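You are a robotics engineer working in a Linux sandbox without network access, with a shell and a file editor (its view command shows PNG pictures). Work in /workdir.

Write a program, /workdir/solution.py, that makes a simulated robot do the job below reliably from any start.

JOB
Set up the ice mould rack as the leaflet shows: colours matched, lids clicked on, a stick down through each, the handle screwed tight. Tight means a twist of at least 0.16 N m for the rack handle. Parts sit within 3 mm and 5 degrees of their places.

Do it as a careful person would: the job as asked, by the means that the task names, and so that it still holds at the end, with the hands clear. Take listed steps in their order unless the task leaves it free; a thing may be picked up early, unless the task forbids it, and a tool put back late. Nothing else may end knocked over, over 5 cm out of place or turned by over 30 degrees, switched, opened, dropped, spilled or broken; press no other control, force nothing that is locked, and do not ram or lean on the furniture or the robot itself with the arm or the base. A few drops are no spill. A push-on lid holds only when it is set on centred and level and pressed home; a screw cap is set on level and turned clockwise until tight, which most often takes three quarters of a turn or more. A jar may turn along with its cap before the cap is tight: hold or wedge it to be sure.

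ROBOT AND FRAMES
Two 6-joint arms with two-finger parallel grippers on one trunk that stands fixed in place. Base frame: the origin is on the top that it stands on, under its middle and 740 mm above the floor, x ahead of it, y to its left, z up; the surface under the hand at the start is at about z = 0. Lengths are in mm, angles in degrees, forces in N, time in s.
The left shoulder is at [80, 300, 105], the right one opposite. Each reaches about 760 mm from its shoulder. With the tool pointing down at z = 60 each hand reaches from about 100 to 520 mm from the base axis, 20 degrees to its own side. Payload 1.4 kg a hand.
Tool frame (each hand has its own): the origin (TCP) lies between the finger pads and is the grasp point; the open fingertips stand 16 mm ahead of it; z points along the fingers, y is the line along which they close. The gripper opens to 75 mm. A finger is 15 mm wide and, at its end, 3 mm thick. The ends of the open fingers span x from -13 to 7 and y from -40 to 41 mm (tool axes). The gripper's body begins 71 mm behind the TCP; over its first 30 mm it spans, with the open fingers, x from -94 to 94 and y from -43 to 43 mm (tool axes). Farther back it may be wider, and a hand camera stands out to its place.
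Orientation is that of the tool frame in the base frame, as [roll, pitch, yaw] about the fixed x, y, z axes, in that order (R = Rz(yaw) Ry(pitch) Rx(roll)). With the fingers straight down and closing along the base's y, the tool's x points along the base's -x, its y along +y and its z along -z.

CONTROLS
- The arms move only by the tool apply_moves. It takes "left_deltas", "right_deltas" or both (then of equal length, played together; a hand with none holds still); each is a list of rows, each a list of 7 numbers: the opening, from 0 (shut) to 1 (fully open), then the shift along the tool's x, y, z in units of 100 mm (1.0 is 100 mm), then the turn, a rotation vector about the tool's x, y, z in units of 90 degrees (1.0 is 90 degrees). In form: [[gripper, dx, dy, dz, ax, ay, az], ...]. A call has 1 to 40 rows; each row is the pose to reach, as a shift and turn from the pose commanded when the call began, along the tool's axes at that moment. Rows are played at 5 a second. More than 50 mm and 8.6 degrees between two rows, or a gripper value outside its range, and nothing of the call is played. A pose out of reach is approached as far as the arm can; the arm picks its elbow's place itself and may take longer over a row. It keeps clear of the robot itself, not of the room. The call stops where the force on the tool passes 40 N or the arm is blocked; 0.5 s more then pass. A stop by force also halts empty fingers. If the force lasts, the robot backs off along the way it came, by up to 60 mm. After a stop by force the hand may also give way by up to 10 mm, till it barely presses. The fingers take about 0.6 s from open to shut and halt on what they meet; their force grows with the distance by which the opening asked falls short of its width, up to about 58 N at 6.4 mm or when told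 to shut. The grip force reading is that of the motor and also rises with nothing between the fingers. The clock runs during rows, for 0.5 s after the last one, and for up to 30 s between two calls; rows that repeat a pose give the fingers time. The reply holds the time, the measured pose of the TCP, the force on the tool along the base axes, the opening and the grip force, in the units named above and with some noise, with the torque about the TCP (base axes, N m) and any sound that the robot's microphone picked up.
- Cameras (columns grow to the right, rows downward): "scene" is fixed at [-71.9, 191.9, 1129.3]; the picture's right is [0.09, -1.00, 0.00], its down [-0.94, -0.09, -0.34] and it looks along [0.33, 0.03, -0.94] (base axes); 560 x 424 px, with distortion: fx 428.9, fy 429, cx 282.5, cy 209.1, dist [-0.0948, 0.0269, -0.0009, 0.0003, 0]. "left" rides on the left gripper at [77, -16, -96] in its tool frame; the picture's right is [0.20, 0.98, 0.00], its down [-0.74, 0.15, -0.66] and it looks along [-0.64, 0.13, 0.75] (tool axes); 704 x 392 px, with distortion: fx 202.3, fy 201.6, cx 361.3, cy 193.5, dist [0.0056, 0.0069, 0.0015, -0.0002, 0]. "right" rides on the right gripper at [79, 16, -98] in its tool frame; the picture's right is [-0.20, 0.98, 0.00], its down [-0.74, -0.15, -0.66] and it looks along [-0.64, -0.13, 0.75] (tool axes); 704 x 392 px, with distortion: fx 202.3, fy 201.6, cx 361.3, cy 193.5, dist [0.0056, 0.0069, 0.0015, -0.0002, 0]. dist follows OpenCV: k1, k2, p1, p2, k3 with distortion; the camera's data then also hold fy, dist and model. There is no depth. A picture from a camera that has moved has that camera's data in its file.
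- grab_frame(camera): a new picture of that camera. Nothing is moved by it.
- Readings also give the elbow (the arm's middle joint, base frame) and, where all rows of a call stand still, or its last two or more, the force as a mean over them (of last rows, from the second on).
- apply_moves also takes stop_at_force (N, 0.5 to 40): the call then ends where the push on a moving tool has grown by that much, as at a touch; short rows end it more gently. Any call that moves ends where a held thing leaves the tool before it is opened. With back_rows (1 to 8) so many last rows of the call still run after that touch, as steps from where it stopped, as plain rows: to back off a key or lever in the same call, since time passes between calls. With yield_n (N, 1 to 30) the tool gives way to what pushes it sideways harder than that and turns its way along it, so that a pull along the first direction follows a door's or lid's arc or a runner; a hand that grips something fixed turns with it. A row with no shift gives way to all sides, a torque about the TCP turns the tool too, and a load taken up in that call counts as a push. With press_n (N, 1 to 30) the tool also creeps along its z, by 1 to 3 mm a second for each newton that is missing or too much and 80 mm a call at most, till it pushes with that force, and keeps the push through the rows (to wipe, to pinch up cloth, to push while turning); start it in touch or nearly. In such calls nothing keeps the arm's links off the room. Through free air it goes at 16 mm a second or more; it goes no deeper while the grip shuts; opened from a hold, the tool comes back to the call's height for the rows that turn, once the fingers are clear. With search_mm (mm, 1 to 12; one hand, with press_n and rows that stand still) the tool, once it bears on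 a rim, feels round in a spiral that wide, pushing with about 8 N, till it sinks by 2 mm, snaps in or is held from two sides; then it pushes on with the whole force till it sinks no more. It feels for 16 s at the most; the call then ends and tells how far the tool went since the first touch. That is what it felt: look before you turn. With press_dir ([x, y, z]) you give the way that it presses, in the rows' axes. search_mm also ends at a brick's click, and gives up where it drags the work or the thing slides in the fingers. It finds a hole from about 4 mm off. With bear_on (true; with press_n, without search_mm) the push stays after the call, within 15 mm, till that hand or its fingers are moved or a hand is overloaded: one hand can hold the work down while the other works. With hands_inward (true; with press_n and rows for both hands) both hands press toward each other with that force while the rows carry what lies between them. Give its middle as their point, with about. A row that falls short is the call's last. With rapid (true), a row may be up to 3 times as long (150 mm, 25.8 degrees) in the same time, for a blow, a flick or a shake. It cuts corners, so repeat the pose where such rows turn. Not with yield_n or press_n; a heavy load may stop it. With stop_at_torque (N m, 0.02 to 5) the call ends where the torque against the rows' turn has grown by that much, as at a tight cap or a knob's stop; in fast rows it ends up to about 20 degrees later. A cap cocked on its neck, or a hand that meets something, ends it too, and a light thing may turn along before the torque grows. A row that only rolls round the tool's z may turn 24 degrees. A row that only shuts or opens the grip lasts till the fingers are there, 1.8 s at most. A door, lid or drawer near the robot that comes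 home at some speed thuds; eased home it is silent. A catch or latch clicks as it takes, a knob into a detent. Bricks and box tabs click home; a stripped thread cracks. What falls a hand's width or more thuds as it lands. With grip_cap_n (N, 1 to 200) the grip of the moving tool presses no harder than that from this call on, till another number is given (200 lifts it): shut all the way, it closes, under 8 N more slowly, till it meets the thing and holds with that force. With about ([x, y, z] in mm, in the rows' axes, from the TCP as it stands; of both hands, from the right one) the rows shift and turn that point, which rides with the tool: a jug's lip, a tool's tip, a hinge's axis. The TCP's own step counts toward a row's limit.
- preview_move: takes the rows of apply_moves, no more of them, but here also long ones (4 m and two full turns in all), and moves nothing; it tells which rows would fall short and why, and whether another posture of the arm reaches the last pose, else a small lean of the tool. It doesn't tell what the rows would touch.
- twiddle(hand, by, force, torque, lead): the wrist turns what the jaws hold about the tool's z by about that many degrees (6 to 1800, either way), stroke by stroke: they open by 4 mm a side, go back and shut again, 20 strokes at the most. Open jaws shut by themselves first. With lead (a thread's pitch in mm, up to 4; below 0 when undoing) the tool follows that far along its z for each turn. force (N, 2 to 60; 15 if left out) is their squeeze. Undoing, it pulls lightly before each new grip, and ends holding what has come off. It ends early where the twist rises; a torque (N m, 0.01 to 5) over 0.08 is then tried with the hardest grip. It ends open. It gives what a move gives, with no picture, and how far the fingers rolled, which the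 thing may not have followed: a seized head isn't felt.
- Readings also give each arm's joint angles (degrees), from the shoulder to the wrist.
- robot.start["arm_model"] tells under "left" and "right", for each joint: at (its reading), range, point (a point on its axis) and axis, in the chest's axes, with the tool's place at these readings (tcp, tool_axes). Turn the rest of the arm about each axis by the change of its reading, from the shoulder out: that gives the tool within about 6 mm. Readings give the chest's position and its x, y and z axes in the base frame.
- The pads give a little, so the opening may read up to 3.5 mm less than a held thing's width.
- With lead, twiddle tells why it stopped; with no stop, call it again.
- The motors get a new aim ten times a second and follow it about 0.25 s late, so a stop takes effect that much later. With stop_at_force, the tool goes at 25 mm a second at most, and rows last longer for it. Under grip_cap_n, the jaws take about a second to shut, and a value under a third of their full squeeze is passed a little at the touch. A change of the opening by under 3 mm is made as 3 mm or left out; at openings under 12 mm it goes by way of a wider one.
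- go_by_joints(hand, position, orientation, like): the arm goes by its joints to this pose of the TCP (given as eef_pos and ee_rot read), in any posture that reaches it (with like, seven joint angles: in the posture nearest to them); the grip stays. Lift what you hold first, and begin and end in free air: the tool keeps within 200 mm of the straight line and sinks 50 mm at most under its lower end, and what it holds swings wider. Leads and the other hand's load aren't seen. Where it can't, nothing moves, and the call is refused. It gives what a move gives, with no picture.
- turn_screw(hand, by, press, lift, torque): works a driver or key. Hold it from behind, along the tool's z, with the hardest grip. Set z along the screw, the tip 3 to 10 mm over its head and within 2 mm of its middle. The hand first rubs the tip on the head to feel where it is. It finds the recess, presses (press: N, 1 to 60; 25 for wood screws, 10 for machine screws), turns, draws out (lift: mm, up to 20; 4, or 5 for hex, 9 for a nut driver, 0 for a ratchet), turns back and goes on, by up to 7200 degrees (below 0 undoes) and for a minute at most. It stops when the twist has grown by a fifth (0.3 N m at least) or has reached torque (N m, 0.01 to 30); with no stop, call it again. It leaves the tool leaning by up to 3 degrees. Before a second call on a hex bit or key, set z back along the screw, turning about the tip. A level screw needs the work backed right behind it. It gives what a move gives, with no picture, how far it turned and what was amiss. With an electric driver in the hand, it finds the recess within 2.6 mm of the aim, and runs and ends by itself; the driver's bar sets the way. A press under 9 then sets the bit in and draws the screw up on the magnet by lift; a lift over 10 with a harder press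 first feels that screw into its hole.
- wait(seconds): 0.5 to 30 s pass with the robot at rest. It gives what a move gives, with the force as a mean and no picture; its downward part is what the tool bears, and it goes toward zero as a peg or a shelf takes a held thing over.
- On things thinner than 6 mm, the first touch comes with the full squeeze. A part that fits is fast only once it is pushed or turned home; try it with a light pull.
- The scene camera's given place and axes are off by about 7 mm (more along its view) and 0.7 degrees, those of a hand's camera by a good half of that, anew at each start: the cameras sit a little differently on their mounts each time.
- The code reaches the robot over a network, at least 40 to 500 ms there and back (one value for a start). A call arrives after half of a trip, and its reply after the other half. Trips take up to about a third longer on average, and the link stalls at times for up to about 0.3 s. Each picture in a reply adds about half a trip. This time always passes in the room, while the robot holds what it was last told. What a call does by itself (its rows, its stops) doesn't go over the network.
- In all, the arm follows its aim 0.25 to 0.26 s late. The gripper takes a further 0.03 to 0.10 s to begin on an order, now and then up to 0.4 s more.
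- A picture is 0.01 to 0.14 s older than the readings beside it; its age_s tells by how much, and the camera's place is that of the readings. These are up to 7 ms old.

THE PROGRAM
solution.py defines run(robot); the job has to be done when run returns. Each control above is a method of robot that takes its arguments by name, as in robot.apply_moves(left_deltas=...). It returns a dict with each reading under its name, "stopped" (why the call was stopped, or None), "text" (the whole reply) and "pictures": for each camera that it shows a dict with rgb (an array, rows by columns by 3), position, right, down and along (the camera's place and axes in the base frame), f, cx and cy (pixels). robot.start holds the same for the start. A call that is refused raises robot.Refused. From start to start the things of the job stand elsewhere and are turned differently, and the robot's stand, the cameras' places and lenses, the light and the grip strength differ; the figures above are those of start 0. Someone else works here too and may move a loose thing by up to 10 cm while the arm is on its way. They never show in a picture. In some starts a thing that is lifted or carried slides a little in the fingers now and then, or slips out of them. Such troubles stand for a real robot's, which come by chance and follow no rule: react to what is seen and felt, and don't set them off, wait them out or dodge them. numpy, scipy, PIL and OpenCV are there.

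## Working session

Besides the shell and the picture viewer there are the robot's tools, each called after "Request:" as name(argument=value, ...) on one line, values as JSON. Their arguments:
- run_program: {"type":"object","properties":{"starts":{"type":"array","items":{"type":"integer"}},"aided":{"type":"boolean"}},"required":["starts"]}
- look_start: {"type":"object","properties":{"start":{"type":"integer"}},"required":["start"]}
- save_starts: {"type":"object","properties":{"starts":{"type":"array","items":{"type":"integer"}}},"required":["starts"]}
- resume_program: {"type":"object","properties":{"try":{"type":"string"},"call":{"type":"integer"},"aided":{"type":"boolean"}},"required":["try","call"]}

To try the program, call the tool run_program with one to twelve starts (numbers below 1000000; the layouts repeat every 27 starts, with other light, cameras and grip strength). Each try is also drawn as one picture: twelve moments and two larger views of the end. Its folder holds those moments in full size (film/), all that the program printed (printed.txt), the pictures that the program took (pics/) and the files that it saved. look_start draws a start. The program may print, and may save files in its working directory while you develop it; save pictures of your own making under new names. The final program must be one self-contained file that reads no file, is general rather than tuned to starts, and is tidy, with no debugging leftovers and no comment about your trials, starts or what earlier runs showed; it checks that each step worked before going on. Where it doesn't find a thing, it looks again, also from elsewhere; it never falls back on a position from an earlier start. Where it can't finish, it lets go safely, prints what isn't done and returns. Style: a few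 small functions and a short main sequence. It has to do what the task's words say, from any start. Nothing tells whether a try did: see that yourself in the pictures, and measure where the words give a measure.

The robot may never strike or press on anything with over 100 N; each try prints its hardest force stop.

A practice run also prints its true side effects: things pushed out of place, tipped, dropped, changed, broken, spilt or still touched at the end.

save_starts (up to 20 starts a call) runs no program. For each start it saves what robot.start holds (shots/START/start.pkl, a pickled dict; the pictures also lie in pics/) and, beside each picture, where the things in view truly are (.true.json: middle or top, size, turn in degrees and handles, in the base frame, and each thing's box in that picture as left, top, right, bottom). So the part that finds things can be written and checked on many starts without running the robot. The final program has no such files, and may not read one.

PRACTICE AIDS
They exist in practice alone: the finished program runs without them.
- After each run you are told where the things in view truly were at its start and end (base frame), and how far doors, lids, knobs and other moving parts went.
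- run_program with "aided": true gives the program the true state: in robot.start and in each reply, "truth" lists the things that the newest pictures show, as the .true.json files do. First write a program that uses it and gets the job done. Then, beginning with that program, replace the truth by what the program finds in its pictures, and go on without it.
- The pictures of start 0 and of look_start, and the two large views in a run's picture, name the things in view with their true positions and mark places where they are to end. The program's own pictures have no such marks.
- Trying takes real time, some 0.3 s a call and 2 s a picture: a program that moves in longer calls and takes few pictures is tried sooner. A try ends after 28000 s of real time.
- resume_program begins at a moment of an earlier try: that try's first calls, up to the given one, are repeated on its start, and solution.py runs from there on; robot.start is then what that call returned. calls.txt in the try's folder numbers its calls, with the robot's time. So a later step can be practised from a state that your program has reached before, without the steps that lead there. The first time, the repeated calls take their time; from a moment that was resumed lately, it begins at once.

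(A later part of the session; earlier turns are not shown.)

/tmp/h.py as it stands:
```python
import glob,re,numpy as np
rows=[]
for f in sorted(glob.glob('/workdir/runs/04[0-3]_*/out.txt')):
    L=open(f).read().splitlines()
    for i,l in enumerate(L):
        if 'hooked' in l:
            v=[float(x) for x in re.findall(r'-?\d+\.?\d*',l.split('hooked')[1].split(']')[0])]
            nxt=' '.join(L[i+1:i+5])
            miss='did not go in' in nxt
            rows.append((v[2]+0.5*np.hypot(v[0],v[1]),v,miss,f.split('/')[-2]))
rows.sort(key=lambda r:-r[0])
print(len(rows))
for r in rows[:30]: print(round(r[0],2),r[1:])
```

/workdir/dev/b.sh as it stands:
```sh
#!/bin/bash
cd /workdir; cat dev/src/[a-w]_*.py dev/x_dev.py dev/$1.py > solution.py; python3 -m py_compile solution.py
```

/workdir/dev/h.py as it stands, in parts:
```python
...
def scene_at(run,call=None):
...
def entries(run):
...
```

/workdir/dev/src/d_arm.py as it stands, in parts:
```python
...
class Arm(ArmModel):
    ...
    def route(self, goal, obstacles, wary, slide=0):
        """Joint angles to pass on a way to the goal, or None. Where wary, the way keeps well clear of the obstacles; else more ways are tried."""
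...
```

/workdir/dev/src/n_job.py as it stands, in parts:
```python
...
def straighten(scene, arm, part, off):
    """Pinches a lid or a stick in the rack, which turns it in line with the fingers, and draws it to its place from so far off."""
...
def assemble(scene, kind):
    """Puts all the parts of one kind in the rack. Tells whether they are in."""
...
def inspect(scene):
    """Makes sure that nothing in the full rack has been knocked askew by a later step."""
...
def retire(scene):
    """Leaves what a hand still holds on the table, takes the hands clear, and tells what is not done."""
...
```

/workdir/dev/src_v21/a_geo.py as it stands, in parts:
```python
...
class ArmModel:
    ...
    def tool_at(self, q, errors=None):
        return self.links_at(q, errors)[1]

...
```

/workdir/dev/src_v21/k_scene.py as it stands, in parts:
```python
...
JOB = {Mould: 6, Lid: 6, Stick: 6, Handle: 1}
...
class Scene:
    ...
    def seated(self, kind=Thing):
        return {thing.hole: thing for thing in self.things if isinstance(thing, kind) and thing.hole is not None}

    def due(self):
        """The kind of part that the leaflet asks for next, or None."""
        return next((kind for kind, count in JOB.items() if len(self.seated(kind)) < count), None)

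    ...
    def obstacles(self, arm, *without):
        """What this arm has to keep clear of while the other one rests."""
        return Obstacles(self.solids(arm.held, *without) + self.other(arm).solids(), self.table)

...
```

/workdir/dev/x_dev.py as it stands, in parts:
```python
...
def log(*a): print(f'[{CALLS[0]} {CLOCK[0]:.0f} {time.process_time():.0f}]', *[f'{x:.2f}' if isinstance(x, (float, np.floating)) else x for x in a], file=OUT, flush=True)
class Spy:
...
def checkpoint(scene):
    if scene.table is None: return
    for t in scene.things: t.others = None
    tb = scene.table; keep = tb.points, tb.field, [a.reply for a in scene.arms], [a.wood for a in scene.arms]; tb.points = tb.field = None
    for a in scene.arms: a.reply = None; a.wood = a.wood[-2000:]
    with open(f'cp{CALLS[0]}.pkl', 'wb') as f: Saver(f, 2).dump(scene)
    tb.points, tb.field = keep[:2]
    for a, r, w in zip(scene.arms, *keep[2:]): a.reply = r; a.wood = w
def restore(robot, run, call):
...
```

```bash
cd /workdir/dev; sed -n 150,248p src/d_arm.py; cat x_dev.py; cat h.py; cat e27.py; cat release.py
```

```text
                return self.send(np.tile(self.aim, (3, 1)), grip_cap_n=newtons)

    def balls(self, q, opening, carried=None):
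        """The hand, the forearm and what is carried, as rows of balls for each set of joint angles."""
        joints, tool = self.links_at(q)
        finger = FINGER + (0, opening / 2, 0, 0)
        hand = [CAMERA * (1, -self.side, 1, 1), BODY, finger, finger * (1, -1, 1, 1)] + ([] if carried is None else [carried])
        links = np.stack([joints[n] + (joints[n + 1] - joints[n]) * part for n, part in ((2, 0.5), (2, 0), (1, 0.75), (1, 0.5), (1, 0.25), (1, 0))], -2)
        return np.concatenate([moved_balls(tool, np.vstack(hand)), np.insert(links, 3, 45, -1)], -2)

    def own_room(self, q, opening, carried=None):
        """How far the hand and what it carries keep from where the robot stops it short of the mast, the arm's own base and its upper arm."""
        joints, tool = chain(self.base * Z, q)
        finger = GUARD[:3] + (0, opening / 2, 0, 0)
        hand = [finger, finger * (1, -1, 1, 1), GUARD[3:] * (1, self.side, 1, 1)] + ([] if carried is None else [carried + (0, 0, 0, 22)])
        balls = moved_balls(tool, np.vstack(hand))
        centres, (shoulder, elbow) = balls[..., :3], joints[:2, ..., None, :]
        part = np.clip(((centres - shoulder) * (elbow - shoulder)).sum(-1, keepdims=True) / UPPER ** 2, 0, 1)
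        upper = np.linalg.norm(centres - shoulder - part * (elbow - shoulder), axis=-1) - 30 + 33 * part[..., 0]
        foot, post, mast = (np.linalg.norm(centres - np.clip(centres, middle - corner, middle + corner), axis=-1)
                            for middle, corner in np.array([(0 * Z, (21, 86, 54)), (0 * Z, 51 * Z), (self.base * (-1, -1, 0), 30 * Z)]))
        return (np.min([upper, foot, post - 25, mast - 50], 0) - balls[..., 3]).min(-1)

    def room(self, q, obstacles, opening, carried=None):
        return np.minimum(obstacles.clearance(self.balls(q, opening, carried)), self.own_room(q, opening, carried) - 5)

    def solids(self):
        """The arm at rest, as the other one has to mind it."""
        joints, tool = self.links_at(self.rest)
        links = [link_solid(start, end, 48) for start, end in zip(joints, joints[1:])]
        base = [(shift(*self.base[:2], 0), solid) for solid in ((0, 0, 52, 52, 0, 70), (0, 0, 46, 46, 70, 150))]
        return links + base + [(tool, (85, 35, 25, 25, -200, -55)), (tool, (30, 40, 25, 5, -55, 18))]

    def over(self, azimuth, radius, z, tilt=0.0, roll=0.0, side=0.0):
        """A tool pose, told from the arm's own base."""
        return pose(leaning(azimuth, tilt, roll, side), (*self.base[:2], z) + spin(Z, azimuth) @ (radius * X))

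    def waypoints(self, ends):
        """Postures that lift the hand from both ends of a way, and high ones between them."""
        lifted = [shift(T[:3, 3] + rise * Z - back * T[:3, 2]) @ pose(spin(spin(Z, q[0]) @ Y, -lean) @ T[:3, :3]) for q, T in zip(ends, self.tool_at(ends))
                  for rise, back in ((25, 0), (0, 35), (55, 0), (20, 60), (90, 0), (130, 0)) for lean in (0, 12, 24)]
        high = [np.r_[q[0], self.joints_for(self.over(0, radius, 235, tilt))[1:5], q[5]]
                for q in np.linspace(*ends, 4) for radius, tilt in ((210, 18), (290, 24), (420, 42))]
        return np.vstack([self.joints_for(np.array(lifted)), high])

    def clear_of(self, obstacles, ends, wary, slide):
        """A test of the postures on a way between two ends, which asks for less room near these, and for some if the held part slides down."""
        loads = [(self.carried, 14 if wary else 8)] + ([(moved_balls(self.grip @ up(-slide), self.held.balls), 3)] if slide else [])
        opening, places = max(self.width, self.opening), forward(0, ends)[:, :3, 3]
        least = [np.minimum(self.room(ends, obstacles, opening, load), 6) - 1.5 for load, _ in loads]

        def clear(q):
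            more = (0.08 if wary else 0.04) * np.linalg.norm(forward(0, q)[:, None, :3, 3] - places, axis=-1)
            return np.all([self.room(q, obstacles, opening, load) >= np.minimum((low + more).min(1), most) for (load, most), low in zip(loads, least)], 0)
        return clear

    def route(self, goal, obstacles, wary, slide=0):
        """Joint angles to pass on a way to the goal, or None. Where wary, the way keeps well clear of the obstacles; else more ways are tried."""
        ends = np.array([self.q, goal])
        clear = self.clear_of(obstacles, ends, wary, slide)
        nodes = self.waypoints(ends)
        if not wary:
            nodes = np.r_[nodes, nodes + DICE.normal(0, 8, nodes.shape), nodes + DICE.normal(0, 20, nodes.shape)]
        nodes = np.r_[ends, nodes[(slack(nodes) > 1.5) & clear(nodes)]]
        lengths = np.linalg.norm((nodes[:, None] - nodes) * (1, 1, 1, 0.7, 0.7, 0.4), axis=-1) + 3
        proven, refusals = np.zeros(lengths.shape, bool), 0
        for _ in range(700):
            ahead, path = dijkstra(lengths, indices=1, return_predecessors=True)[1], [0]
            while path[-1] > 1 or len(path) == 1:
                path.append(ahead[path[-1]])
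            if path[-1] != 1 or refusals > 15:
                return None
            for a, b in zip(path, path[1:]):
                q = steps(nodes[a], nodes[b], 14, 6)
                proven[a, b] = proven[a, b] or all(clear(q[n::3]).all() for n in range(min(3, len(q))))
                if not proven[a, b]:
                    break
            else:
                legs = [np.r_[steps(nodes[a], nodes[b], 30, 6.5), nodes[[b]]] for a, b in zip(path, path[1:])]
                if (taken := self.barred(np.vstack(legs))) is None:
                    return list(np.vstack(legs))
                leg, refusals = (np.cumsum([len(leg) for leg in legs]) <= taken).sum(), refusals + 1
                a, b = path[leg:leg + 2]
                log('barred', taken, leg, len(legs))
            lengths[a, b] = lengths[b, a] = np.inf
        return None

    def travel(self, T, obstacles):
        """Takes the tool to T through free air."""
        goal = self.joints_for(T)
        slide = self.held and self.held.slide
        path = slack(goal) > 0 and (slide and self.route(goal, obstacles, True, slide) or self.route(goal, obstacles, True) or self.route(goal, obstacles, False))
        if not path:
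            raise NoWay("there is no clear way")
        self.follow(path)
        if abs(self.q - goal).max() > 1.5:
            self.send(np.tile(self.aim, (3, 1)))
        if abs(gap(self.tool, T) / np.repeat([20, 5], 3)).max() > 1:
            raise NoWay("the arm did not get there")


# ---- development hooks
import pickle, time, os, traceback, io
OUT = open('out.txt', 'w')
np.set_printoptions(precision=1, suppress=True, linewidth=220)
MOVES = open('moves.txt', 'w'); VIEWS = []; TRUTH = [None]
CALLS = [0]; T0 = time.time(); CLOCK = [0]
def log(*a): print(f'[{CALLS[0]} {CLOCK[0]:.0f} {time.process_time():.0f}]', *[f'{x:.2f}' if isinstance(x, (float, np.floating)) else x for x in a], file=OUT, flush=True)
class Spy:
    def __init__(s, robot): s.robot = robot; s.start = robot.start; s.Refused = robot.Refused
    def __getattr__(s, name):
        f = getattr(s.robot, name)
        def call(**kw):
            o = f(**kw); CALLS[0] += 1; CLOCK[0] = o.get('clock', CLOCK[0])
            if name == 'apply_moves':
                h = 'left' if 'left_deltas' in kw else 'right'
                print(CALLS[0], h[0], len(kw[h + '_deltas']), np.array(o[h + '_eef_pos']), 'q', np.array(o[h + '_joint angles']), 'F', np.array(o[h + '_wrist_force']), 'w', o[h + '_grip_width'], file=MOVES, flush=True)
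            if 'truth' in o: TRUTH[0] = o['truth']
            extra = [l for l in o['text'].split('\n') if l and not l.startswith(('left_', 'right_', 'clock', 'chest')) and 'joints allow' not in l and 'stops so far' not in l]
            if name != 'grab_frame' and 'every row' not in o['text'] and (extra or o.get('stopped')): log('   >>', name, o.get('stopped'), ' | '.join(extra)[:400])
            return o
        return call
_look = Arm.look
def look(self):
    v = _look(self); v.call = CALLS[0]
    e = dict(hand=self.hand, call=CALLS[0], q=v.q, width=v.width, focal=v.focal, centre=v.centre, dist=v.dist, errors=self.errors.copy(),
             held=None if self.held is None else (type(self.held).__name__, self.held.colour, self.grip.copy()))
    with open('views.pkl', 'ab') as f: pickle.dump(e, f)
    return v
Arm.look = look
CLASSES = dict(Arm=Arm, Scene=Scene, Table=Table, Mould=Mould, Lid=Lid, Stick=Stick, Handle=Handle, Rack=Rack, Holder=Holder, Obstacles=Obstacles)
class Saver(pickle.Pickler):
    def persistent_id(s, o):
        if isinstance(o, Spy): return 'robot'
        if isinstance(o, type) and o.__name__ in CLASSES: return o.__name__
def truths(point, within=30):
    T = TRUTH[0]
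    if T is None: return ''
    T = T['things'] if isinstance(T, dict) else T
    return ' | '.join(f"{t['name'].split()[-1]} {t['centre']} y{t.get('yaw')} t{t.get('tilt')}" for t in T if 'centre' in t and np.hypot(*(np.array(t['centre'][:2]) - point[:2])) < within).replace('.0', '')
def checkpoint(scene):
    if scene.table is None: return
    for t in scene.things: t.others = None
    tb = scene.table; keep = tb.points, tb.field, [a.reply for a in scene.arms], [a.wood for a in scene.arms]; tb.points = tb.field = None
    for a in scene.arms: a.reply = None; a.wood = a.wood[-2000:]
    with open(f'cp{CALLS[0]}.pkl', 'wb') as f: Saver(f, 2).dump(scene)
    tb.points, tb.field = keep[:2]
    for a, r, w in zip(scene.arms, *keep[2:]): a.reply = r; a.wood = w
def restore(robot, run, call):
    class Loader(pickle.Unpickler):
        def persistent_load(s, k): return robot if k == 'robot' else CLASSES[k]
    scene = Loader(open(f'/workdir/runs/{run}/cp{call}.pkl', 'rb')).load(); tb = scene.table
    tb.points = tb.CORNER + tb.CELL * grid(*map(range, (*tb.SIZE, tb.LEVELS))); tb.forget(Obstacles(MAST)); CALLS[0] = call
    [scene.__dict__.setdefault(k, 0) for k in ('sweeps', 'drawn', 'daring')]; scene.__dict__.setdefault('askew', {})
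    for t in scene.things: t.__dict__.setdefault('looks', 0); t.__dict__.setdefault('misses', 0)
    for a in scene.arms: a.__dict__.setdefault('squeeze', 20); a.__dict__.setdefault('slipped', False); a.__dict__.setdefault('casts', [])
    recal = pickle.load(open('/workdir/dev/recal.pkl', 'rb'))
    if run in recal:
        for a in scene.arms: a.errors = recal[run][a.hand].copy()
    if robot:
        for a in scene.arms: a.read(robot.start)
    return scene
def brief(scene):
    for a in scene.workers: log(a.hand, a.errors)
    log('rack', scene.rack.place[:2, 3], heading(scene.rack.place[:3, 0]), 'holder', scene.holder.place[:2, 3], heading(scene.holder.place[:3, 0]))
    log(' | '.join(f'{p} {p.middle.round().astype(int)} t{p.tilt:.0f} {p.score:.2f}' for p in scene.loose((Mould, Lid, Handle))))
def trouble_text():
    import sys
    e = sys.exc_info()[1]
    return str(e) if isinstance(e, Trouble) else 'CRASH ' + traceback.format_exc()
"""offline harness"""
import pickle,sys,glob,json,time,os
for f in sorted(glob.glob('/workdir/dev/src/[a-w]_*.py')): exec(compile(open(f).read(),f,'exec'))
np.set_printoptions(precision=2,suppress=True,linewidth=200)
def read_pose(o,h):
    r,p,y=o[h+'_ee_rot']; return pose(spin(Z,y)@spin(Y,p)@spin(X,r),o[h+'_eef_pos'])
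def load(run):
    d=pickle.load(open(f'/workdir/runs/{run}/log.pkl','rb')); st=d['start']; arms={}
    for h in ('left','right'):
        a=ArmModel([60,300 if h=='left' else -300,105],read_pose(st,h),inv(read_pose(st,h))@camera_pose(st['pictures'][h])); a.hand=h; a.casts=[]; a.wood=np.ones(1); arms[h]=a
    views=[]
    for e in d['log']:
        a=arms[e['cam']]; a.q=inverse(a.base,e['T']); a.width=e['grip']; v=View(e['pic'],a); v.tag=e['tag']; v.e=e; views.append(v)
    return st,arms,views
def show(ims,out='/workdir/dev/a.png',cols=2,sc=1,flip=False):
    ims=[cv2.resize(np.ascontiguousarray(i[::-1,::-1] if flip else i),None,fx=sc,fy=sc,interpolation=cv2.INTER_CUBIC if sc>1 else cv2.INTER_AREA) for i in ims]
    H=max(i.shape[0] for i in ims);W=max(i.shape[1] for i in ims); o=np.zeros((-(-len(ims)//cols)*H,cols*W,3),np.uint8)
    for k,i in enumerate(ims): o[k//cols*H:k//cols*H+i.shape[0],k%cols*W:k%cols*W+i.shape[1]]=i
    cv2.imwrite(out,o[...,::-1])
def big(v,sc): return cv2.resize(v.pixels[...,:3].copy(),None,fx=sc,fy=sc,interpolation=cv2.INTER_CUBIC)
def dots(im,uv,c=(255,255,0),sc=1,r=0):
    for p in np.reshape(uv,(-1,2)):
        if np.isfinite(p).all() and abs(p).max()<5000: cv2.circle(im,tuple(np.int32(np.round((p+.5)*sc-.5)).tolist()),r,c,-1)
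RUNS7=[f'007_start{s}' for s in (1,2,3,6,8,11,14,15,16,17,21,24)]
def truth(s):
    out={}
    for f in glob.glob(f'/workdir/shots/{s}/pics/*.true.json'):
        for t in json.load(open(f))['things']: out[(t['name'],tuple(t['centre']))]=t
    return list(out.values())
def loaded(run):
    st,arms,V=load(run); E,rack=pickle.load(open(f'/workdir/runs/{run}/cal.pkl','rb'))
    for h,a in arms.items(): a.errors=E[h]
    for v in V: v.place()
    return st,arms,V,rack
def state(run):
    d=pickle.load(open(f'/workdir/runs/{run}/state.pkl','rb')); arms={}
    for h in ('left','right'):
        a=Arm.__new__(Arm); a.held=None; a.__dict__.update(d['arms'][h]); arms[h]=a
    files=[f for f in sorted(glob.glob(f'/workdir/runs/{run}/pics/*.png'),key=lambda f:int(os.path.basename(f).split('_')[0])) if 'scene' not in f and not os.path.basename(f).startswith('000')]
    files=files[len(files)-len(d['views']):]; V=[]
    for e,f in zip(d['views'],files):
        a=arms[e['hand']]; assert e['hand'] in f; q,w=a.q,a.width; a.q,a.width=e['q'],e['width']
        v=View(dict(rgb=cv2.imread(f)[...,::-1].copy(),f=e['focal'][0],fy=e['focal'][1],cx=e['centre'][0],cy=e['centre'][1],dist=e['dist']),a); v.e=e; v.call=e['call']; V.append(v); a.q,a.width=q,w
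    return d,arms,V
def log(*a): pass
def truths(*a): return ''
import copy as _copy
def scene_at(run,call=None):
    cps=sorted(int(os.path.basename(f)[2:-4]) for f in glob.glob(f'/workdir/runs/{run}/cp*.pkl')); c=cps[-1] if call is None else max([cps[0]]+[k for k in cps if k<=call])
    class Loader(pickle.Unpickler):
        def persistent_load(s,k): return None if k=='robot' else globals()[k]
    sc=Loader(open(f'/workdir/runs/{run}/cp{c}.pkl','rb')).load(); tb=sc.table
    tb.points=tb.CORNER+tb.CELL*grid(*map(range,(*tb.SIZE,tb.LEVELS))); tb.forget(Obstacles(MAST))
    [sc.__dict__.setdefault(k, 0) for k in ('sweeps', 'drawn', 'daring')]
    for t in sc.things: t.__dict__.setdefault('looks', 0); t.__dict__.setdefault('misses', 0)
    for a in sc.arms: a.__dict__.setdefault('squeeze', 20); a.__dict__.setdefault('slipped', False); a.__dict__.setdefault('casts', [])
    if run in RECAL:
        for a in sc.arms: a.errors=RECAL[run][a.hand].copy()
    return sc
RECAL=pickle.load(open('/workdir/dev/recal.pkl','rb'))
def calls_of(run,pat):
    return [int(l[1:].split()[0]) for l in open(f'/workdir/runs/{run}/out.txt') if l.startswith('[') and pat in l]
def before(run,call):
    sc=scene_at(run,call-1); return sc,view_of(sc,[e for e in entries(run) if e['call']<=call][-1])
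def entries(run):
    out=[]
    with open(f'/workdir/runs/{run}/views.pkl','rb') as f:
        while True:
            try: out.append(pickle.load(f))
            except EOFError: break
    files=[f for f in sorted(glob.glob(f'/workdir/runs/{run}/pics/*.png'),key=lambda f:int(os.path.basename(f).split('_')[0])) if 'scene' not in f and not os.path.basename(f).startswith('000')]
    files=files[len(files)-len(out):]
    for e,f in zip(out,files): assert e['hand'] in f; e['file']=f
    return out
def view_of(sc,e):
    a=sc.arms[e['hand']=='right']; q,w=a.q,a.width; a.q,a.width=e['q'],e['width']
    v=View(dict(rgb=cv2.imread(e['file'])[...,::-1].copy(),f=e['focal'][0],fy=e['focal'][1],cx=e['centre'][0],cy=e['centre'][1],dist=e['dist']),a); v.e=e; v.call=e['call']; a.q,a.width=q,w
    if e['held']: v.part=globals()[e['held'][0]](v.tool@e['held'][2],e['held'][1]); v.grip=e['held'][2]
    else: v.part=None
    return v
def views_at(run,*calls):
    sc=scene_at(run,calls[0]); return sc,[view_of(sc,e) for e in entries(run) if e['call'] in calls]
def overlay(v,things,sc=3,box=None,marks=True):
    im=big(v,sc)
    for t in things:
        for m,step in t.edges(v,t.place,3):
            if not len(m): continue
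            hid=t.hidden(v,apply(t.place,m[:,:3])); dots(im,v.project(apply(t.place,m[~hid,:3])),(0,255,255),sc,1)
            if marks: dots(im,m[(step>9)&~hid,3:5],(255,0,0),sc,1)
    if box is not None:
        c=np.nan_to_num(v.project(box[0]),nan=200); w,h=box[1:]; x=int(np.clip(c[0]-w/2,0,704-w)); y=int(np.clip(c[1]-h/2,0,392-h)); im=im[y*sc:(y+h)*sc,x*sc:(x+w)*sc]
    return im
def run(robot):
    robot = Spy(robot)
    if '293' in os.getcwd():
        scene = restore(robot, '055_start293', 333)
        straighten(scene, scene.arms[0], scene.seated(Lid)[3], 0 * Z)
        confirm(scene, scene.arms[0], scene.seated(Lid)[3])
        retire(scene)
    else:
        scene = restore(robot, '055_start285', 318); CALLS[0] = 343
        arm = scene.arms[0]; arm.opening = 0.0; arm.heard = ''
        log('start', robot.start['text'][-300:])
        arm.grip = inv(arm.tool) @ pose(np.eye(3), arm.tool[:3, 3] - 27 * Z)
        arm.aim = arm.loaded(arm.q, arm.grip[:3, 3], 38)
        ease(arm, arm.tool)
        arm.open(40); arm.straight(up(30) @ arm.tool)
"""builds the tidy program"""
import glob,re,ast,sys
src=''.join(open(f).read() for f in sorted(glob.glob('/workdir/dev/src/[a-w]_*.py')))
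keep=[l for l in src.split('\n') if not (re.match(r'\s*(log|checkpoint)\(',l) or l.endswith('# dbg'))]
out='\n'.join(keep); tree=ast.parse(out)
for l in src.split('\n'):
    if re.match(r'\s*log\(',l) and re.search(r'examine|refit|arm\.(shut|open|look|send)',l): print('SIDE EFFECT?',l)
# unused locals and names
for fn in ast.walk(tree):
    if isinstance(fn,ast.FunctionDef):
        st={n.id for n in ast.walk(fn) if isinstance(n,ast.Name) and isinstance(n.ctx,ast.Store)}; ld={n.id for n in ast.walk(fn) if isinstance(n,ast.Name) and isinstance(n.ctx,ast.Load)}
        if st-ld-{'_'}: print('unused in',fn.name,st-ld-{'_'})
        if len(re.findall(r'\b'+fn.name+r'\b',out))<2 and fn.name not in('run','__str__'): print('unused function',fn.name)
for w in ('log(','truth','Spy','dbg','pickle','open(\''): 
    for l in keep:
        if re.search(r'(?<![\w.])'+re.escape(w),l): print('LEFT',l)
open(sys.argv[1] if len(sys.argv)>1 else '/workdir/solution.py','w').write(out); print(len(keep),'lines; longest',max(map(len,keep)))
```

```bash
cd /workdir/dev; cp -r src src_v22; cat > r.sh <<'EOF'
#!/bin/bash
# r.sh run call: build for resuming
cat > /workdir/dev/e24.py <<X
def run(robot):
    robot = Spy(robot)
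    scene = restore(robot, '$1', $2)
    for kind in JOB:
        if len(scene.seated(kind)) == JOB[kind] and kind is not Handle: continue
        if not assemble(scene, kind): break
        if kind in (Stick, Handle): inspect(scene)
    checkpoint(scene); retire(scene)
    log('ALL DONE' if scene.due() is None else 'GAVE UP')
X
cd /workdir/dev; ./b.sh e24
EOF
./b.sh e0; grep -n "slide" src/*.py | grep -v "^src/n_job.*\"\"\"" | cut -c1-170; grep -n "in_rack" src/*.py | cut -c1-220; sed -n 1,146p src/k_scene.py; grep -nE "^\[(6[4-9][0-9]|7[0-3][0-9]) " /workdir/runs/058_start305/out.txt | cut -c1-170 | head -70
```

```text
src/d_arm.py:195:    def clear_of(self, obstacles, ends, wary, slide):
src/d_arm.py:196:        """A test of the postures on a way between two ends, which asks for less room near these, and for some if the held part slides down."""
src/d_arm.py:197:        loads = [(self.carried, 14 if wary else 8)] + ([(moved_balls(self.grip @ up(-slide), self.held.balls), 3)] if slide else [])
src/d_arm.py:206:    def route(self, goal, obstacles, wary, slide=0):
src/d_arm.py:209:        clear = self.clear_of(obstacles, ends, wary, slide)
src/d_arm.py:240:        slide = self.held and self.held.slide
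src/d_arm.py:241:        path = slack(goal) > 0 and (slide and self.route(goal, obstacles, True, slide) or self.route(goal, obstacles, True) or self.route(goal, obstacles
src/f_things.py:14:    slide = 0  # how far it may slide down in the fingers without that being felt
src/f_things.py:242:    seat, release, rises, slide = 9.0, 68.0, (34, 38), 18
src/n_job.py:252:    if isinstance(part, Stick) and turn > 5 and not part.misses:  # to the camera, a slide looks like a turn
src/n_job.py:541:    if isinstance(part, Stick) or isinstance(part, Lid) and width > 15:  # a stick may turn as it slides down, and a lid in a grip on its boss's ends
src/f_things.py:208:    in_rack = [Grasp(pinch(14 + abs(lean) / 10, 16, lean), EITHER_WAY, 11.5, 28, 20, abs(lean) / 10) for lean in range(-40, 31, 10)]
src/f_things.py:254:    in_rack = [Grasp(pinch(104, 10, lean), EITHER_WAY, 2, 28, 15, abs(lean) / 15) for lean in range(-40, 41, 10)]
src/n_job.py:455:    costs, tools = accesses(arm, part.in_rack, part.place, [0 * Z, off, off + 30 * Z, 30 * Z], scene.obstacles(arm, *stack))
src/n_job.py:459:    tool, grasp = tools[costs.argmin()], part.in_rack[costs.argmin()]


# ---------------------------------------------------------------- the scene

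JOB = {Mould: 6, Lid: 6, Stick: 6, Handle: 1}
SURE = 0.55
TIGHT = 0.42  # the twist as read, in N m, that leaves the handle well over its 0.16 N m in spite of the joints' friction
UNSEEN = [(shift(0, 0, 0), (900, 1200, 0, 0, 0, 126)), (shift(600, 0, 0), (110, 1200, 0, 0, 0, 400))]


class Scene:
    """What is known of the arms and of the things on the table."""

    def __init__(self, robot):
        self.arms = [Arm(robot, "left"), Arm(robot, "right")]
        self.workers = []  # the arms whose errors are known
        self.fixed, self.things = MAST + UNSEEN, []
        self.table = self.rack = self.holder = None
        self.doubted = []  # the places of the parts that have been looked for again
        self.sweeps = self.drawn = 0  # how often all the table has been looked over again; how far the rack has been drawn aside
        self.daring = 0  # how much less room than usual a grasp may have
        self.askew = {}  # the holes of the full rack whose moulds lean, each with the shift of its stick's tip

    def other(self, arm):
        return self.arms[arm is self.arms[0]]

    def nearest_arm(self, point):
        return min(self.workers, key=lambda arm: np.linalg.norm(point - arm.base))

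    def loose(self, kinds=tuple(JOB)):
        return [thing for thing in self.things if isinstance(thing, kinds) and thing.hole is None]

    def seated(self, kind=Thing):
        return {thing.hole: thing for thing in self.things if isinstance(thing, kind) and thing.hole is not None}

    def due(self):
        """The kind of part that the leaflet asks for next, or None."""
        return next((kind for kind, count in JOB.items() if len(self.seated(kind)) < count), None)

    def free_holes(self, part):
        return [hole for hole in part.holes() if hole not in self.seated(type(part))]

    def when_due(self, part):
        """The scene with all in the rack that comes before this part."""
        later = copy(self)
        later.things = list(self.things)
        for kind in list(JOB)[:list(JOB).index(type(part))]:
            later.things += [self.rack.holding(kind, hole) for hole in range(6) if hole not in self.seated(kind)]
        return later

    def solids(self, *without):
        return self.fixed + [solid for thing in self.things if thing not in without for solid in thing.solids()]

    def obstacles(self, arm, *without):
        """What this arm has to keep clear of while the other one rests."""
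        return Obstacles(self.solids(arm.held, *without) + self.other(arm).solids(), self.table)

    def park(self, arm):
        if abs(arm.q - arm.rest).max() > 3:
            arm.travel(arm.tool_at(arm.rest), self.obstacles(arm))

    def go(self, arm, T):
        self.park(self.other(arm))
        arm.travel(T, self.obstacles(arm))

    def look_at(self, arm, point, R, distance=85, part=None):
        if part is not None:
            part.others = Obstacles(self.solids(part))
        for T in viewpoints(arm, point, R, self.obstacles(arm), distance, part)[:9:2]:
            with suppress(NoWay):
                self.go(arm, T)
                return arm.look()
        raise NoWay("there is no place to look from")

    def views_from(self, arm, tools):
        """Pictures from those of these tool poses that can be reached."""
        views = []
        for T in tools:
            with suppress(Trouble):
                self.go(arm, T)
                views.append(arm.look())
        return views

    def look_round(self, arm, point):
        """Pictures of a point's surroundings from high above, with the hand turned three ways."""
        if not arm.held:
            arm.shut(10)
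        views = []
        for roll in (-80, 0, 80):
            with suppress(Trouble):
                views.append(self.look_at(arm, np.r_[point[:2], 40], leaning(heading(point - arm.base), 12, roll), 150))
        return views

    def contents(self, thing):
        """The parts that stand in the rack or in the holder."""
        if thing is self.holder:
            return [stick for stick in self.loose(Stick) if all(stick is not arm.held for arm in self.arms)]
        return [part for part in self.things if part.hole is not None and thing is self.rack]

    def move(self, thing, place):
        for part in self.contents(thing):
            part.place = place @ inv(thing.place) @ part.place
        thing.place = place

    def examine(self, thing, views, *options):
        """Fits a thing, with what stands in it, to these pictures, and tells how well it matches them."""
        riders, fitted = [part for part in self.contents(thing) if isinstance(part, thing.shown_by)], copy(thing)
        for one in (thing, *riders):
            one.others = Obstacles(self.solids(one))
        fitted.others, fitted.riders = thing.others, [(part, inv(thing.place) @ part.place) for part in riders]
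        fitted.refit(views, *options)
        self.move(thing, fitted.place)
        return fitted.likeness(views) or 0

    def update_parts(self, views, colours, near=None):
        """Replaces the loose parts of these colours by those that the pictures show, near one point or everywhere."""
        def within(point):
            return near is None or np.linalg.norm((point - near)[:2]) < 150
        former = [thing for thing in self.loose() if thing.colour in colours and within(thing.middle)]
        self.things = [thing for thing in self.things if thing not in former]
        racked = Obstacles(self.rack.solids())
        found = find_parts(views, colours, self.solids(), lambda spot: within(spot) and racked.distance(spot, 9) > 0)
        for part in former:
            for other in found:
                if type(other) is type(part) and np.linalg.norm(part.middle - other.middle) < 15:
                    other.looks, other.failures = part.looks, part.failures
            missed = part.score > SURE and all(np.linalg.norm(part.middle - other.middle) > 38 for other in found)
            if missed and (near is None or np.linalg.norm(part.middle - near) > 38):
                part.score, part.checked = SURE, False
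                found.append(part)
        self.things += found
        self.table.forget(Obstacles(MAST + [solid for thing in self.things if thing.score > SURE for solid in thing.solids()]))

    def update_holder(self, views):
        """Finds the holder, where it was or elsewhere, and the slots of the sticks that are left in it."""
        def fit(place, slots):
            self.holder.place = place
            for stick, slot in zip(sticks, slots):
                stick.place, stick.score, stick.checked = place @ shift(slot * X), 1.0, False
            return self.examine(self.holder, nearest_views(views, self.holder.middle, 4))
        sticks = self.contents(self.holder)
        former = self.holder.place, [apply(inv(self.holder.place), stick.middle)[0] for stick in sticks]
        old, new = fit(*former), fit(*search_holder(views, len(sticks)))
        log('holder', old, former[0][:2, 3], new, self.holder.place[:2, 3], heading(self.holder.place[:3, 0]), [int(stick.middle[1]) for stick in sticks])
        if old > new + 0.15:
            fit(*former)
317:[643 906 76] shut 1.40 2 [-0.5 -0.   0.6  0.2  0.1 -0.1] [-0.6 -0.2  0.3]
318:[644 907 76] drawn out 39.17 [-1.7  2.7 -1.2]
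319:[647 914 76] rack [ 1.5 -1.   0.   0.   0.  -0.1] 0.78
320:[647 914 76] deliver stick 4 [-15.9  -2.  104.8  65.8 -28.1  68.4]
321:[649 915 76] in hand [ 5.5 -0.8  0.9  0.9  7.3 -0.1] 1.00
322:[651 917 76] in hand [ 5.8 -0.8  0.9  0.9  7.6 -0.1] 1.00
323:[651 917 76] TROUBLE the stick may have slid in the fingers
324:[654 921 76] rack [ 0.3  0.5 -0.   0.  -0.  -0.2] 0.68
325:[654 921 76] deliver stick 4 [-15.8  -2.  104.8  65.9 -28.2  68.7]
326:[654 921 76] spare [19.9 18.7]
327:[658 926 77]    fed 101.50 [  0.4   0.4 101.9] [1.7 0.3 1.6]
328:[659 927 77]    fed 96.50 [-0.4 -0.3 97.1] [0.6 0.  0.7]
329:[660 928 77]    fed 91.50 [-0.3 -0.5 96. ] [0.  0.6 6.9]
330:[660 928 77] FELT stick 16.49 [0.  0.6 6.9]
331:[663 930 77] in hand [-0.1 -0.4  0.1  0.1  0.4  0. ] 1.00
332:[663 930 77] rack near [-0.3  0.6  0.  -0.   0.   0.8] 0.66
333:[663 930 77] slot [ 0.6  0.2 25.6] 0.50
334:[663 930 77] truly [344.8 202.9 161.5] 
335:[666 934 77]    fed 100.50 [ -1.4  -0.2 100.6] [ 2.7 -0.5  1. ]
336:[667 935 77]    fed 95.50 [-1.   1.  94.9] [-1.3  0.3  0.4]
337:[668 936 77]    fed 90.50 [-1.2 -1.  90.3] [1.3 0.9 1.5]
338:[669 936 77]    fed 85.50 [ 0.   0.1 85.3] [0.9 0.1 0.8]
339:[670 937 77]    fed 80.50 [ 0.8 -0.5 81.6] [0.3 0.6 1.1]
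340:[671 938 77]    fed 75.50 [ 0.6  0.  76.8] [ 2.9 -1.   2.4]
341:[672 939 77]    fed 70.50 [ 0.1 -2.2 71. ] [1.2 0.2 0.9]
342:[675 943 77] slid 0.00
343:[680 947 77] PLACED stick 4 [-0.   0.  -0.   0.2  0.  -0. ] 1.00 
344:[680 947 77] choose stick [389.    2.6  65. ] 0.01 left 65 1
345:[682 951 77] check stick [387.    1.8  65. ] 0.41 0.92
346:[682 951 77] choose stick [387.    1.8  65. ] 0.41 left 65 1
347:[685 956 78] hover stick [-0.3  0.8 -0.   0.2 -0.4 -0.1] 0.82
348:[691 964 78] shut 9.40 10 [-0.6 -1.2 -0.5  0.1 -0.1  0.1] [-1.1  0.8 -0.3]
349:[692 965 78] drawn out 37.23 [-3.   2.2 -2.1]
350:[695 970 78] rack [ 0.2 -0.6 -0.   0.   0.  -0.9] 0.62
351:[695 970 78] deliver stick 1 [  7.2 -22.  119.2  72.3  -0.5   4.3]
352:[697 972 78] in hand [-1.1 -0.1 -0.2  0.1 -2.  -0. ] 1.00
353:[697 972 78] rack near [-0.2 -1.1 -0.   0.  -0.  -0.2] 0.65
354:[697 972 78] slot [ 1.1 -0.8 25.5] 0.40
355:[697 972 78] truly [216.7 300.3 162.1] 
356:[700 975 79]    fed 100.50 [  0.9  -0.9 102.1] [1.4 0.8 0.5]
357:[701 976 79]    fed 95.50 [ 0.5  0.2 96. ] [1.1 0.  0.9]
358:[702 977 79]    fed 90.50 [ 0.4 -0.1 91.6] [0.9 0.5 1.5]
359:[703 978 79]    fed 85.50 [ 0.7 -0.4 87.1] [ 0.7 -0.2  1. ]
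360:[704 979 79]    fed 80.50 [ 0.8  0.7 81.5] [1.5 0.3 0.8]
361:[705 980 79]    fed 75.50 [ 0.8 -0.3 76.8] [-0.4  1.2  1.1]
362:[706 980 79]    fed 70.50 [ 1.1  0.4 71.3] [ 1.2 -0.4  0.8]
363:[709 984 79] slid 0.00
364:[714 989 79] PLACED stick 1 [ 1.2  0.1  0.   0.  -0.2  0. ] 1.00 
365:[714 989 81] choose handle [ 81.4 482.4  21.7] 83.68 left 6 None
366:[716 995 81] check handle [ 81.4 483.3  19.2] 84.00 0.74
367:[716 995 84] choose handle [ 81.3 483.8  16.1] 84.93 left 6 None
368:[719 999 84] hover handle [-2.1  0.5 -3.4  0.1  0.8 -0. ] 0.74
369:[725 1006 84] shut 30.40 31 [-0.1 -0.9 -0.4  0.  -0.1  0. ] [ 0.3 -0.5  0.8]
370:[727 1008 87] in hand [-0.1  0.  -1.8  0.   0.   0.2] 0.79
371:[727 1008 90] deliver handle None [ 46.8   5.9 120.4  52.9   0.3  91.5]
372:[732 1022 90] touch down handle [298.6 461.4  14.8] [ 0.4 -0.9  0.3  0.1 -0.1 -0.1] [0.  0.2 5.2]
373:[735 1025 90] choose handle [224.6 535.4  24. ] 85.00 left 1 6
374:[737 1032 90] check handle [223.5 541.3  20.9] 86.11 0.63
375:[737 1032 90] choose handle [223.9 541.2  23.8] 84.41 left 1 6
376:[739 1033 90] hover handle [ 0.1 -4.3 -0.9 -2.2 -0.1  0.2] 0.67
```

```bash
cd /workdir/dev; cat > t164.py <<'EOF'
from h import *
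import time
run='058_start305'
sc=scene_at(run,651); E=entries(run)
e0=[e for e in E if e['call']==651][-1]; e1=[e for e in E if e['call']==654][-1]
arm=sc.arms[0]; arm.q=e0['q']; arm.barred=lambda q: None
print(arm.held, arm.held.slide if arm.held else None)
obs=sc.obstacles(arm)
for slide in (0,18):
    t=time.time(); p=arm.route(e1['q'],obs,True,slide); print(slide,time.time()-t, None if p is None else len(p))
    if p is not None:
        q=np.vstack([arm.q]+list(p)); T=arm.tool_at(q); print(((T@arm.grip)[:,:3,3]).round(0))
EOF
python3 t164.py
```

```text
None None
0 0.021150827407836914 5
[[343. 196. 106.]
 [332. 214. 110.]
 [320. 230. 113.]
 [308. 243. 115.]
 [296. 254. 115.]
 [296. 254. 115.]]Traceback (most recent call last):
  File "/workdir/dev/t164.py", line 10, in <module>
    t=time.time(); p=arm.route(e1['q'],obs,True,slide); print(slide,time.time()-t, None if p is None else len(p))
                     ~~~~~~~~~^^^^^^^^^^^^^^^^^^^^^^^^
  File "/workdir/dev/src/d_arm.py", line 209, in route
    clear = self.clear_of(obstacles, ends, wary, slide)
  File "/workdir/dev/src/d_arm.py", line 197, in clear_of
    loads = [(self.carried, 14 if wary else 8)] + ([(moved_balls(self.grip @ up(-slide), self.held.balls), 3)] if slide else [])
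                                                                                         ^^^^^^^^^^^^^^^
AttributeError: 'NoneType' object has no attribute 'balls'
```

```bash
cd /workdir/dev; ls /workdir/runs/058_start305/ | grep -E "cp6[3-9]|cp7[0-2]" | tr '\n' ' '; sed -i 's/scene_at(run,651)/scene_at(run,653)/' t164.py; python3 t164.py
```

```text
cp632.pkl cp635.pkl cp652.pkl cp680.pkl cp682.pkl cp714.pkl cp716.pkl stick 18
0 0.05184507369995117 10
[[343. 205. 104.]
 [351. 211. 122.]
 [358. 218. 141.]
 [364. 224. 161.]
 [368. 231. 182.]
 [368. 231. 182.]
 [352. 242. 163.]
 [334. 251. 145.]
 [315. 258. 128.]
 [296. 264. 113.]
 [296. 264. 113.]]
18 0.11139154434204102 9
[[343. 205. 104.]
 [339. 220. 120.]
 [333. 234. 135.]
 [326. 246. 148.]
 [318. 256. 161.]
 [309. 265. 172.]
 [309. 265. 172.]
 [304. 265. 142.]
 [296. 264. 113.]
 [296. 264. 113.]]
```

```bash
cd /workdir/dev; cat > e28.py <<'EOF'
def run(robot):
    robot = Spy(robot)
    scene = restore(robot, '058_start305', 714)
    inspect(scene)
    straighten(scene, scene.arms[0], scene.seated(Stick)[4], 0 * Z)
    checkpoint(scene); retire(scene)
EOF
./b.sh e28
```

```text
(no output)
```

Request:
resume_program(try="058_start305", call=714)

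```text
start 305: the program ran to its end; ended at 1048 s after 27 calls; force stops 0; side effects: none; picture: runs/059_start305/film.png
truly, at the start (base frame, mm): ice mould rack middle [282.0, 248.0, 31.0], turned -87.0 degrees; purple ice mould middle [323.0, 515.0, 43.0], turned -90.0 degrees; lolly stick middle [395.0, 75.0, 65.0], turned -90.0 degrees; purple ice mould middle [342.0, 431.0, 43.0], turned 139.0 degrees; lolly stick middle [395.0, 39.0, 65.0], turned -90.0 degrees; orange ice mould middle [239.0, 427.0, 43.0], turned -28.0 degrees; lolly stick middle [395.0, 3.0, 65.0], turned -90.0 degrees; orange ice mould middle [473.0, 396.0, 34.0], turned 63.0 degrees; lolly stick middle [395.0, -33.0, 65.0], turned -90.0 degrees; green ice mould middle [512.0, 536.0, 35.0], turned -92.0 degrees; lolly stick middle [395.0, -69.0, 65.0], turned -90.0 degrees; lolly stick middle [395.0, -105.0, 65.0], turned -90.0 degrees; purple mould lid middle [184.0, -91.0, 18.0], turned 18.0 degrees; purple mould lid middle [323.0, -15.0, 21.0], turned -90.0 degrees; orange mould lid middle [102.0, 110.0, 13.0], turned 8.0 degrees; orange mould lid middle [435.0, 208.0, 13.0], turned 48.0 degrees
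truly, at the end (base frame, mm): ice mould rack middle [282.0, 248.0, 31.0], turned -87.0 degrees; purple ice mould middle [233.0, 321.0, 41.0], turned -132.0 degrees; lolly stick middle [324.0, 328.0, 66.0], turned 93.0 degrees; purple ice mould middle [324.0, 328.0, 41.0], turned 120.0 degrees; lolly stick middle [235.0, 246.0, 66.0], turned -85.0 degrees; orange ice mould middle [330.0, 251.0, 41.0], turned -72.0 degrees; lolly stick middle [232.0, 321.0, 66.0], turned -87.0 degrees; orange ice mould middle [235.0, 247.0, 41.0], turned -12.0 degrees; lolly stick middle [328.0, 251.0, 66.0], turned -87.0 degrees; green ice mould middle [332.0, 176.0, 41.0], turned -129.0 degrees; lolly stick middle [332.0, 177.0, 66.0], turned -86.0 degrees; green ice mould middle [240.0, 170.0, 41.0], turned -91.0 degrees; lolly stick middle [241.0, 170.0, 66.0], turned -87.0 degrees; purple mould lid middle [233.0, 321.0, 81.0], turned 93.0 degrees; purple mould lid middle [324.0, 328.0, 81.0], turned 93.0 degrees; orange mould lid middle [235.0, 247.0, 81.0], turned -86.0 degrees
Not done: 1 x handle
```

```bash
cd /workdir/runs/059_start305; cut -c1-200 out.txt | head -50
```

```text
[721 1002 2] inspect 3 3 0.81 0.78 [-0.5 -0.3  0.8 -1.6  1.2  0. ]
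[721 1002 2]    tip off 1.06
[721 1002 2] inspect 5 3 0.89 0.88 [ 0.1 -0.8  1.7 -1.1 -1.4 -0. ]
[721 1002 2]    tip off 1.03
[721 1002 2] inspect 0 3 0.93 0.94 [-0.4 -0.7  0.8  0.  -0.5 -0. ]
[721 1002 2]    tip off 1.05
[721 1002 2] inspect 2 3 0.63 0.80 [ 3.3 -7.5  2.8 22.  -1.8 -0.2]
[721 1002 2]    tip off 24.47
[721 1002 2] inspect 1 3 0.85 0.88 [-0.1  0.7  2.4  1.8 -2.5  0. ]
[721 1002 2]    tip off 2.16
[721 1002 2] inspect 4 3 0.89 0.89 [ 0.9  0.8  1.2 -0.3  0.1 -0. ]
[721 1002 2]    tip off 1.44
[721 1002 2] straighten stick 2 [-24.3  -3.2  -0. ] [2.6 1.6 1.2 0.7 0.8 0.8 1.2 2.1 inf]
[725 1015 2] righted 1.40 [-1.7  0.9 -4.6 -0.4 -0.5  0.1] [-2.3 -0.2  2.1]
[734 1028 3] inspect 3 3 0.77 0.76 [-0.4 -0.5  0.8 -1.9  0.3  0. ]
[734 1028 3]    tip off 1.05
[734 1028 3] inspect 5 3 0.88 0.90 [ 0.1 -0.9  1.9 -1.1 -1.8 -0. ]
[734 1028 3]    tip off 1.34
[734 1028 3] inspect 0 3 0.94 0.94 [-0.6 -1.2  1.  -0.3 -0.4 -0. ]
[734 1028 3]    tip off 1.28
[734 1028 3] inspect 2 3 0.86 0.85 [ 1.2  2.   1.3  1.   0.8 -0. ]
[734 1028 3]    tip off 2.18
[734 1028 3] inspect 1 3 0.82 0.85 [ 0.1  0.7  2.3  1.  -2.4  0. ]
[734 1028 3]    tip off 1.82
[734 1028 4] inspect 4 3 0.89 0.89 [ 1.1  1.   1.4 -0.2  0.3 -0. ]
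[734 1028 4]    tip off 1.79
[734 1028 4] straighten stick 4 [0. 0. 0.] [inf 1.5 1.1 0.7 1.  0.9 1.3 1.6 5.8]
[738 1040 4] righted 1.40 [ 0.1  0.  -2.1 -0.  -0.   0.1] [0.4 0.4 1.3]
```

```bash
cd /workdir/dev; ./b.sh e0
```

```text
(no output)
```

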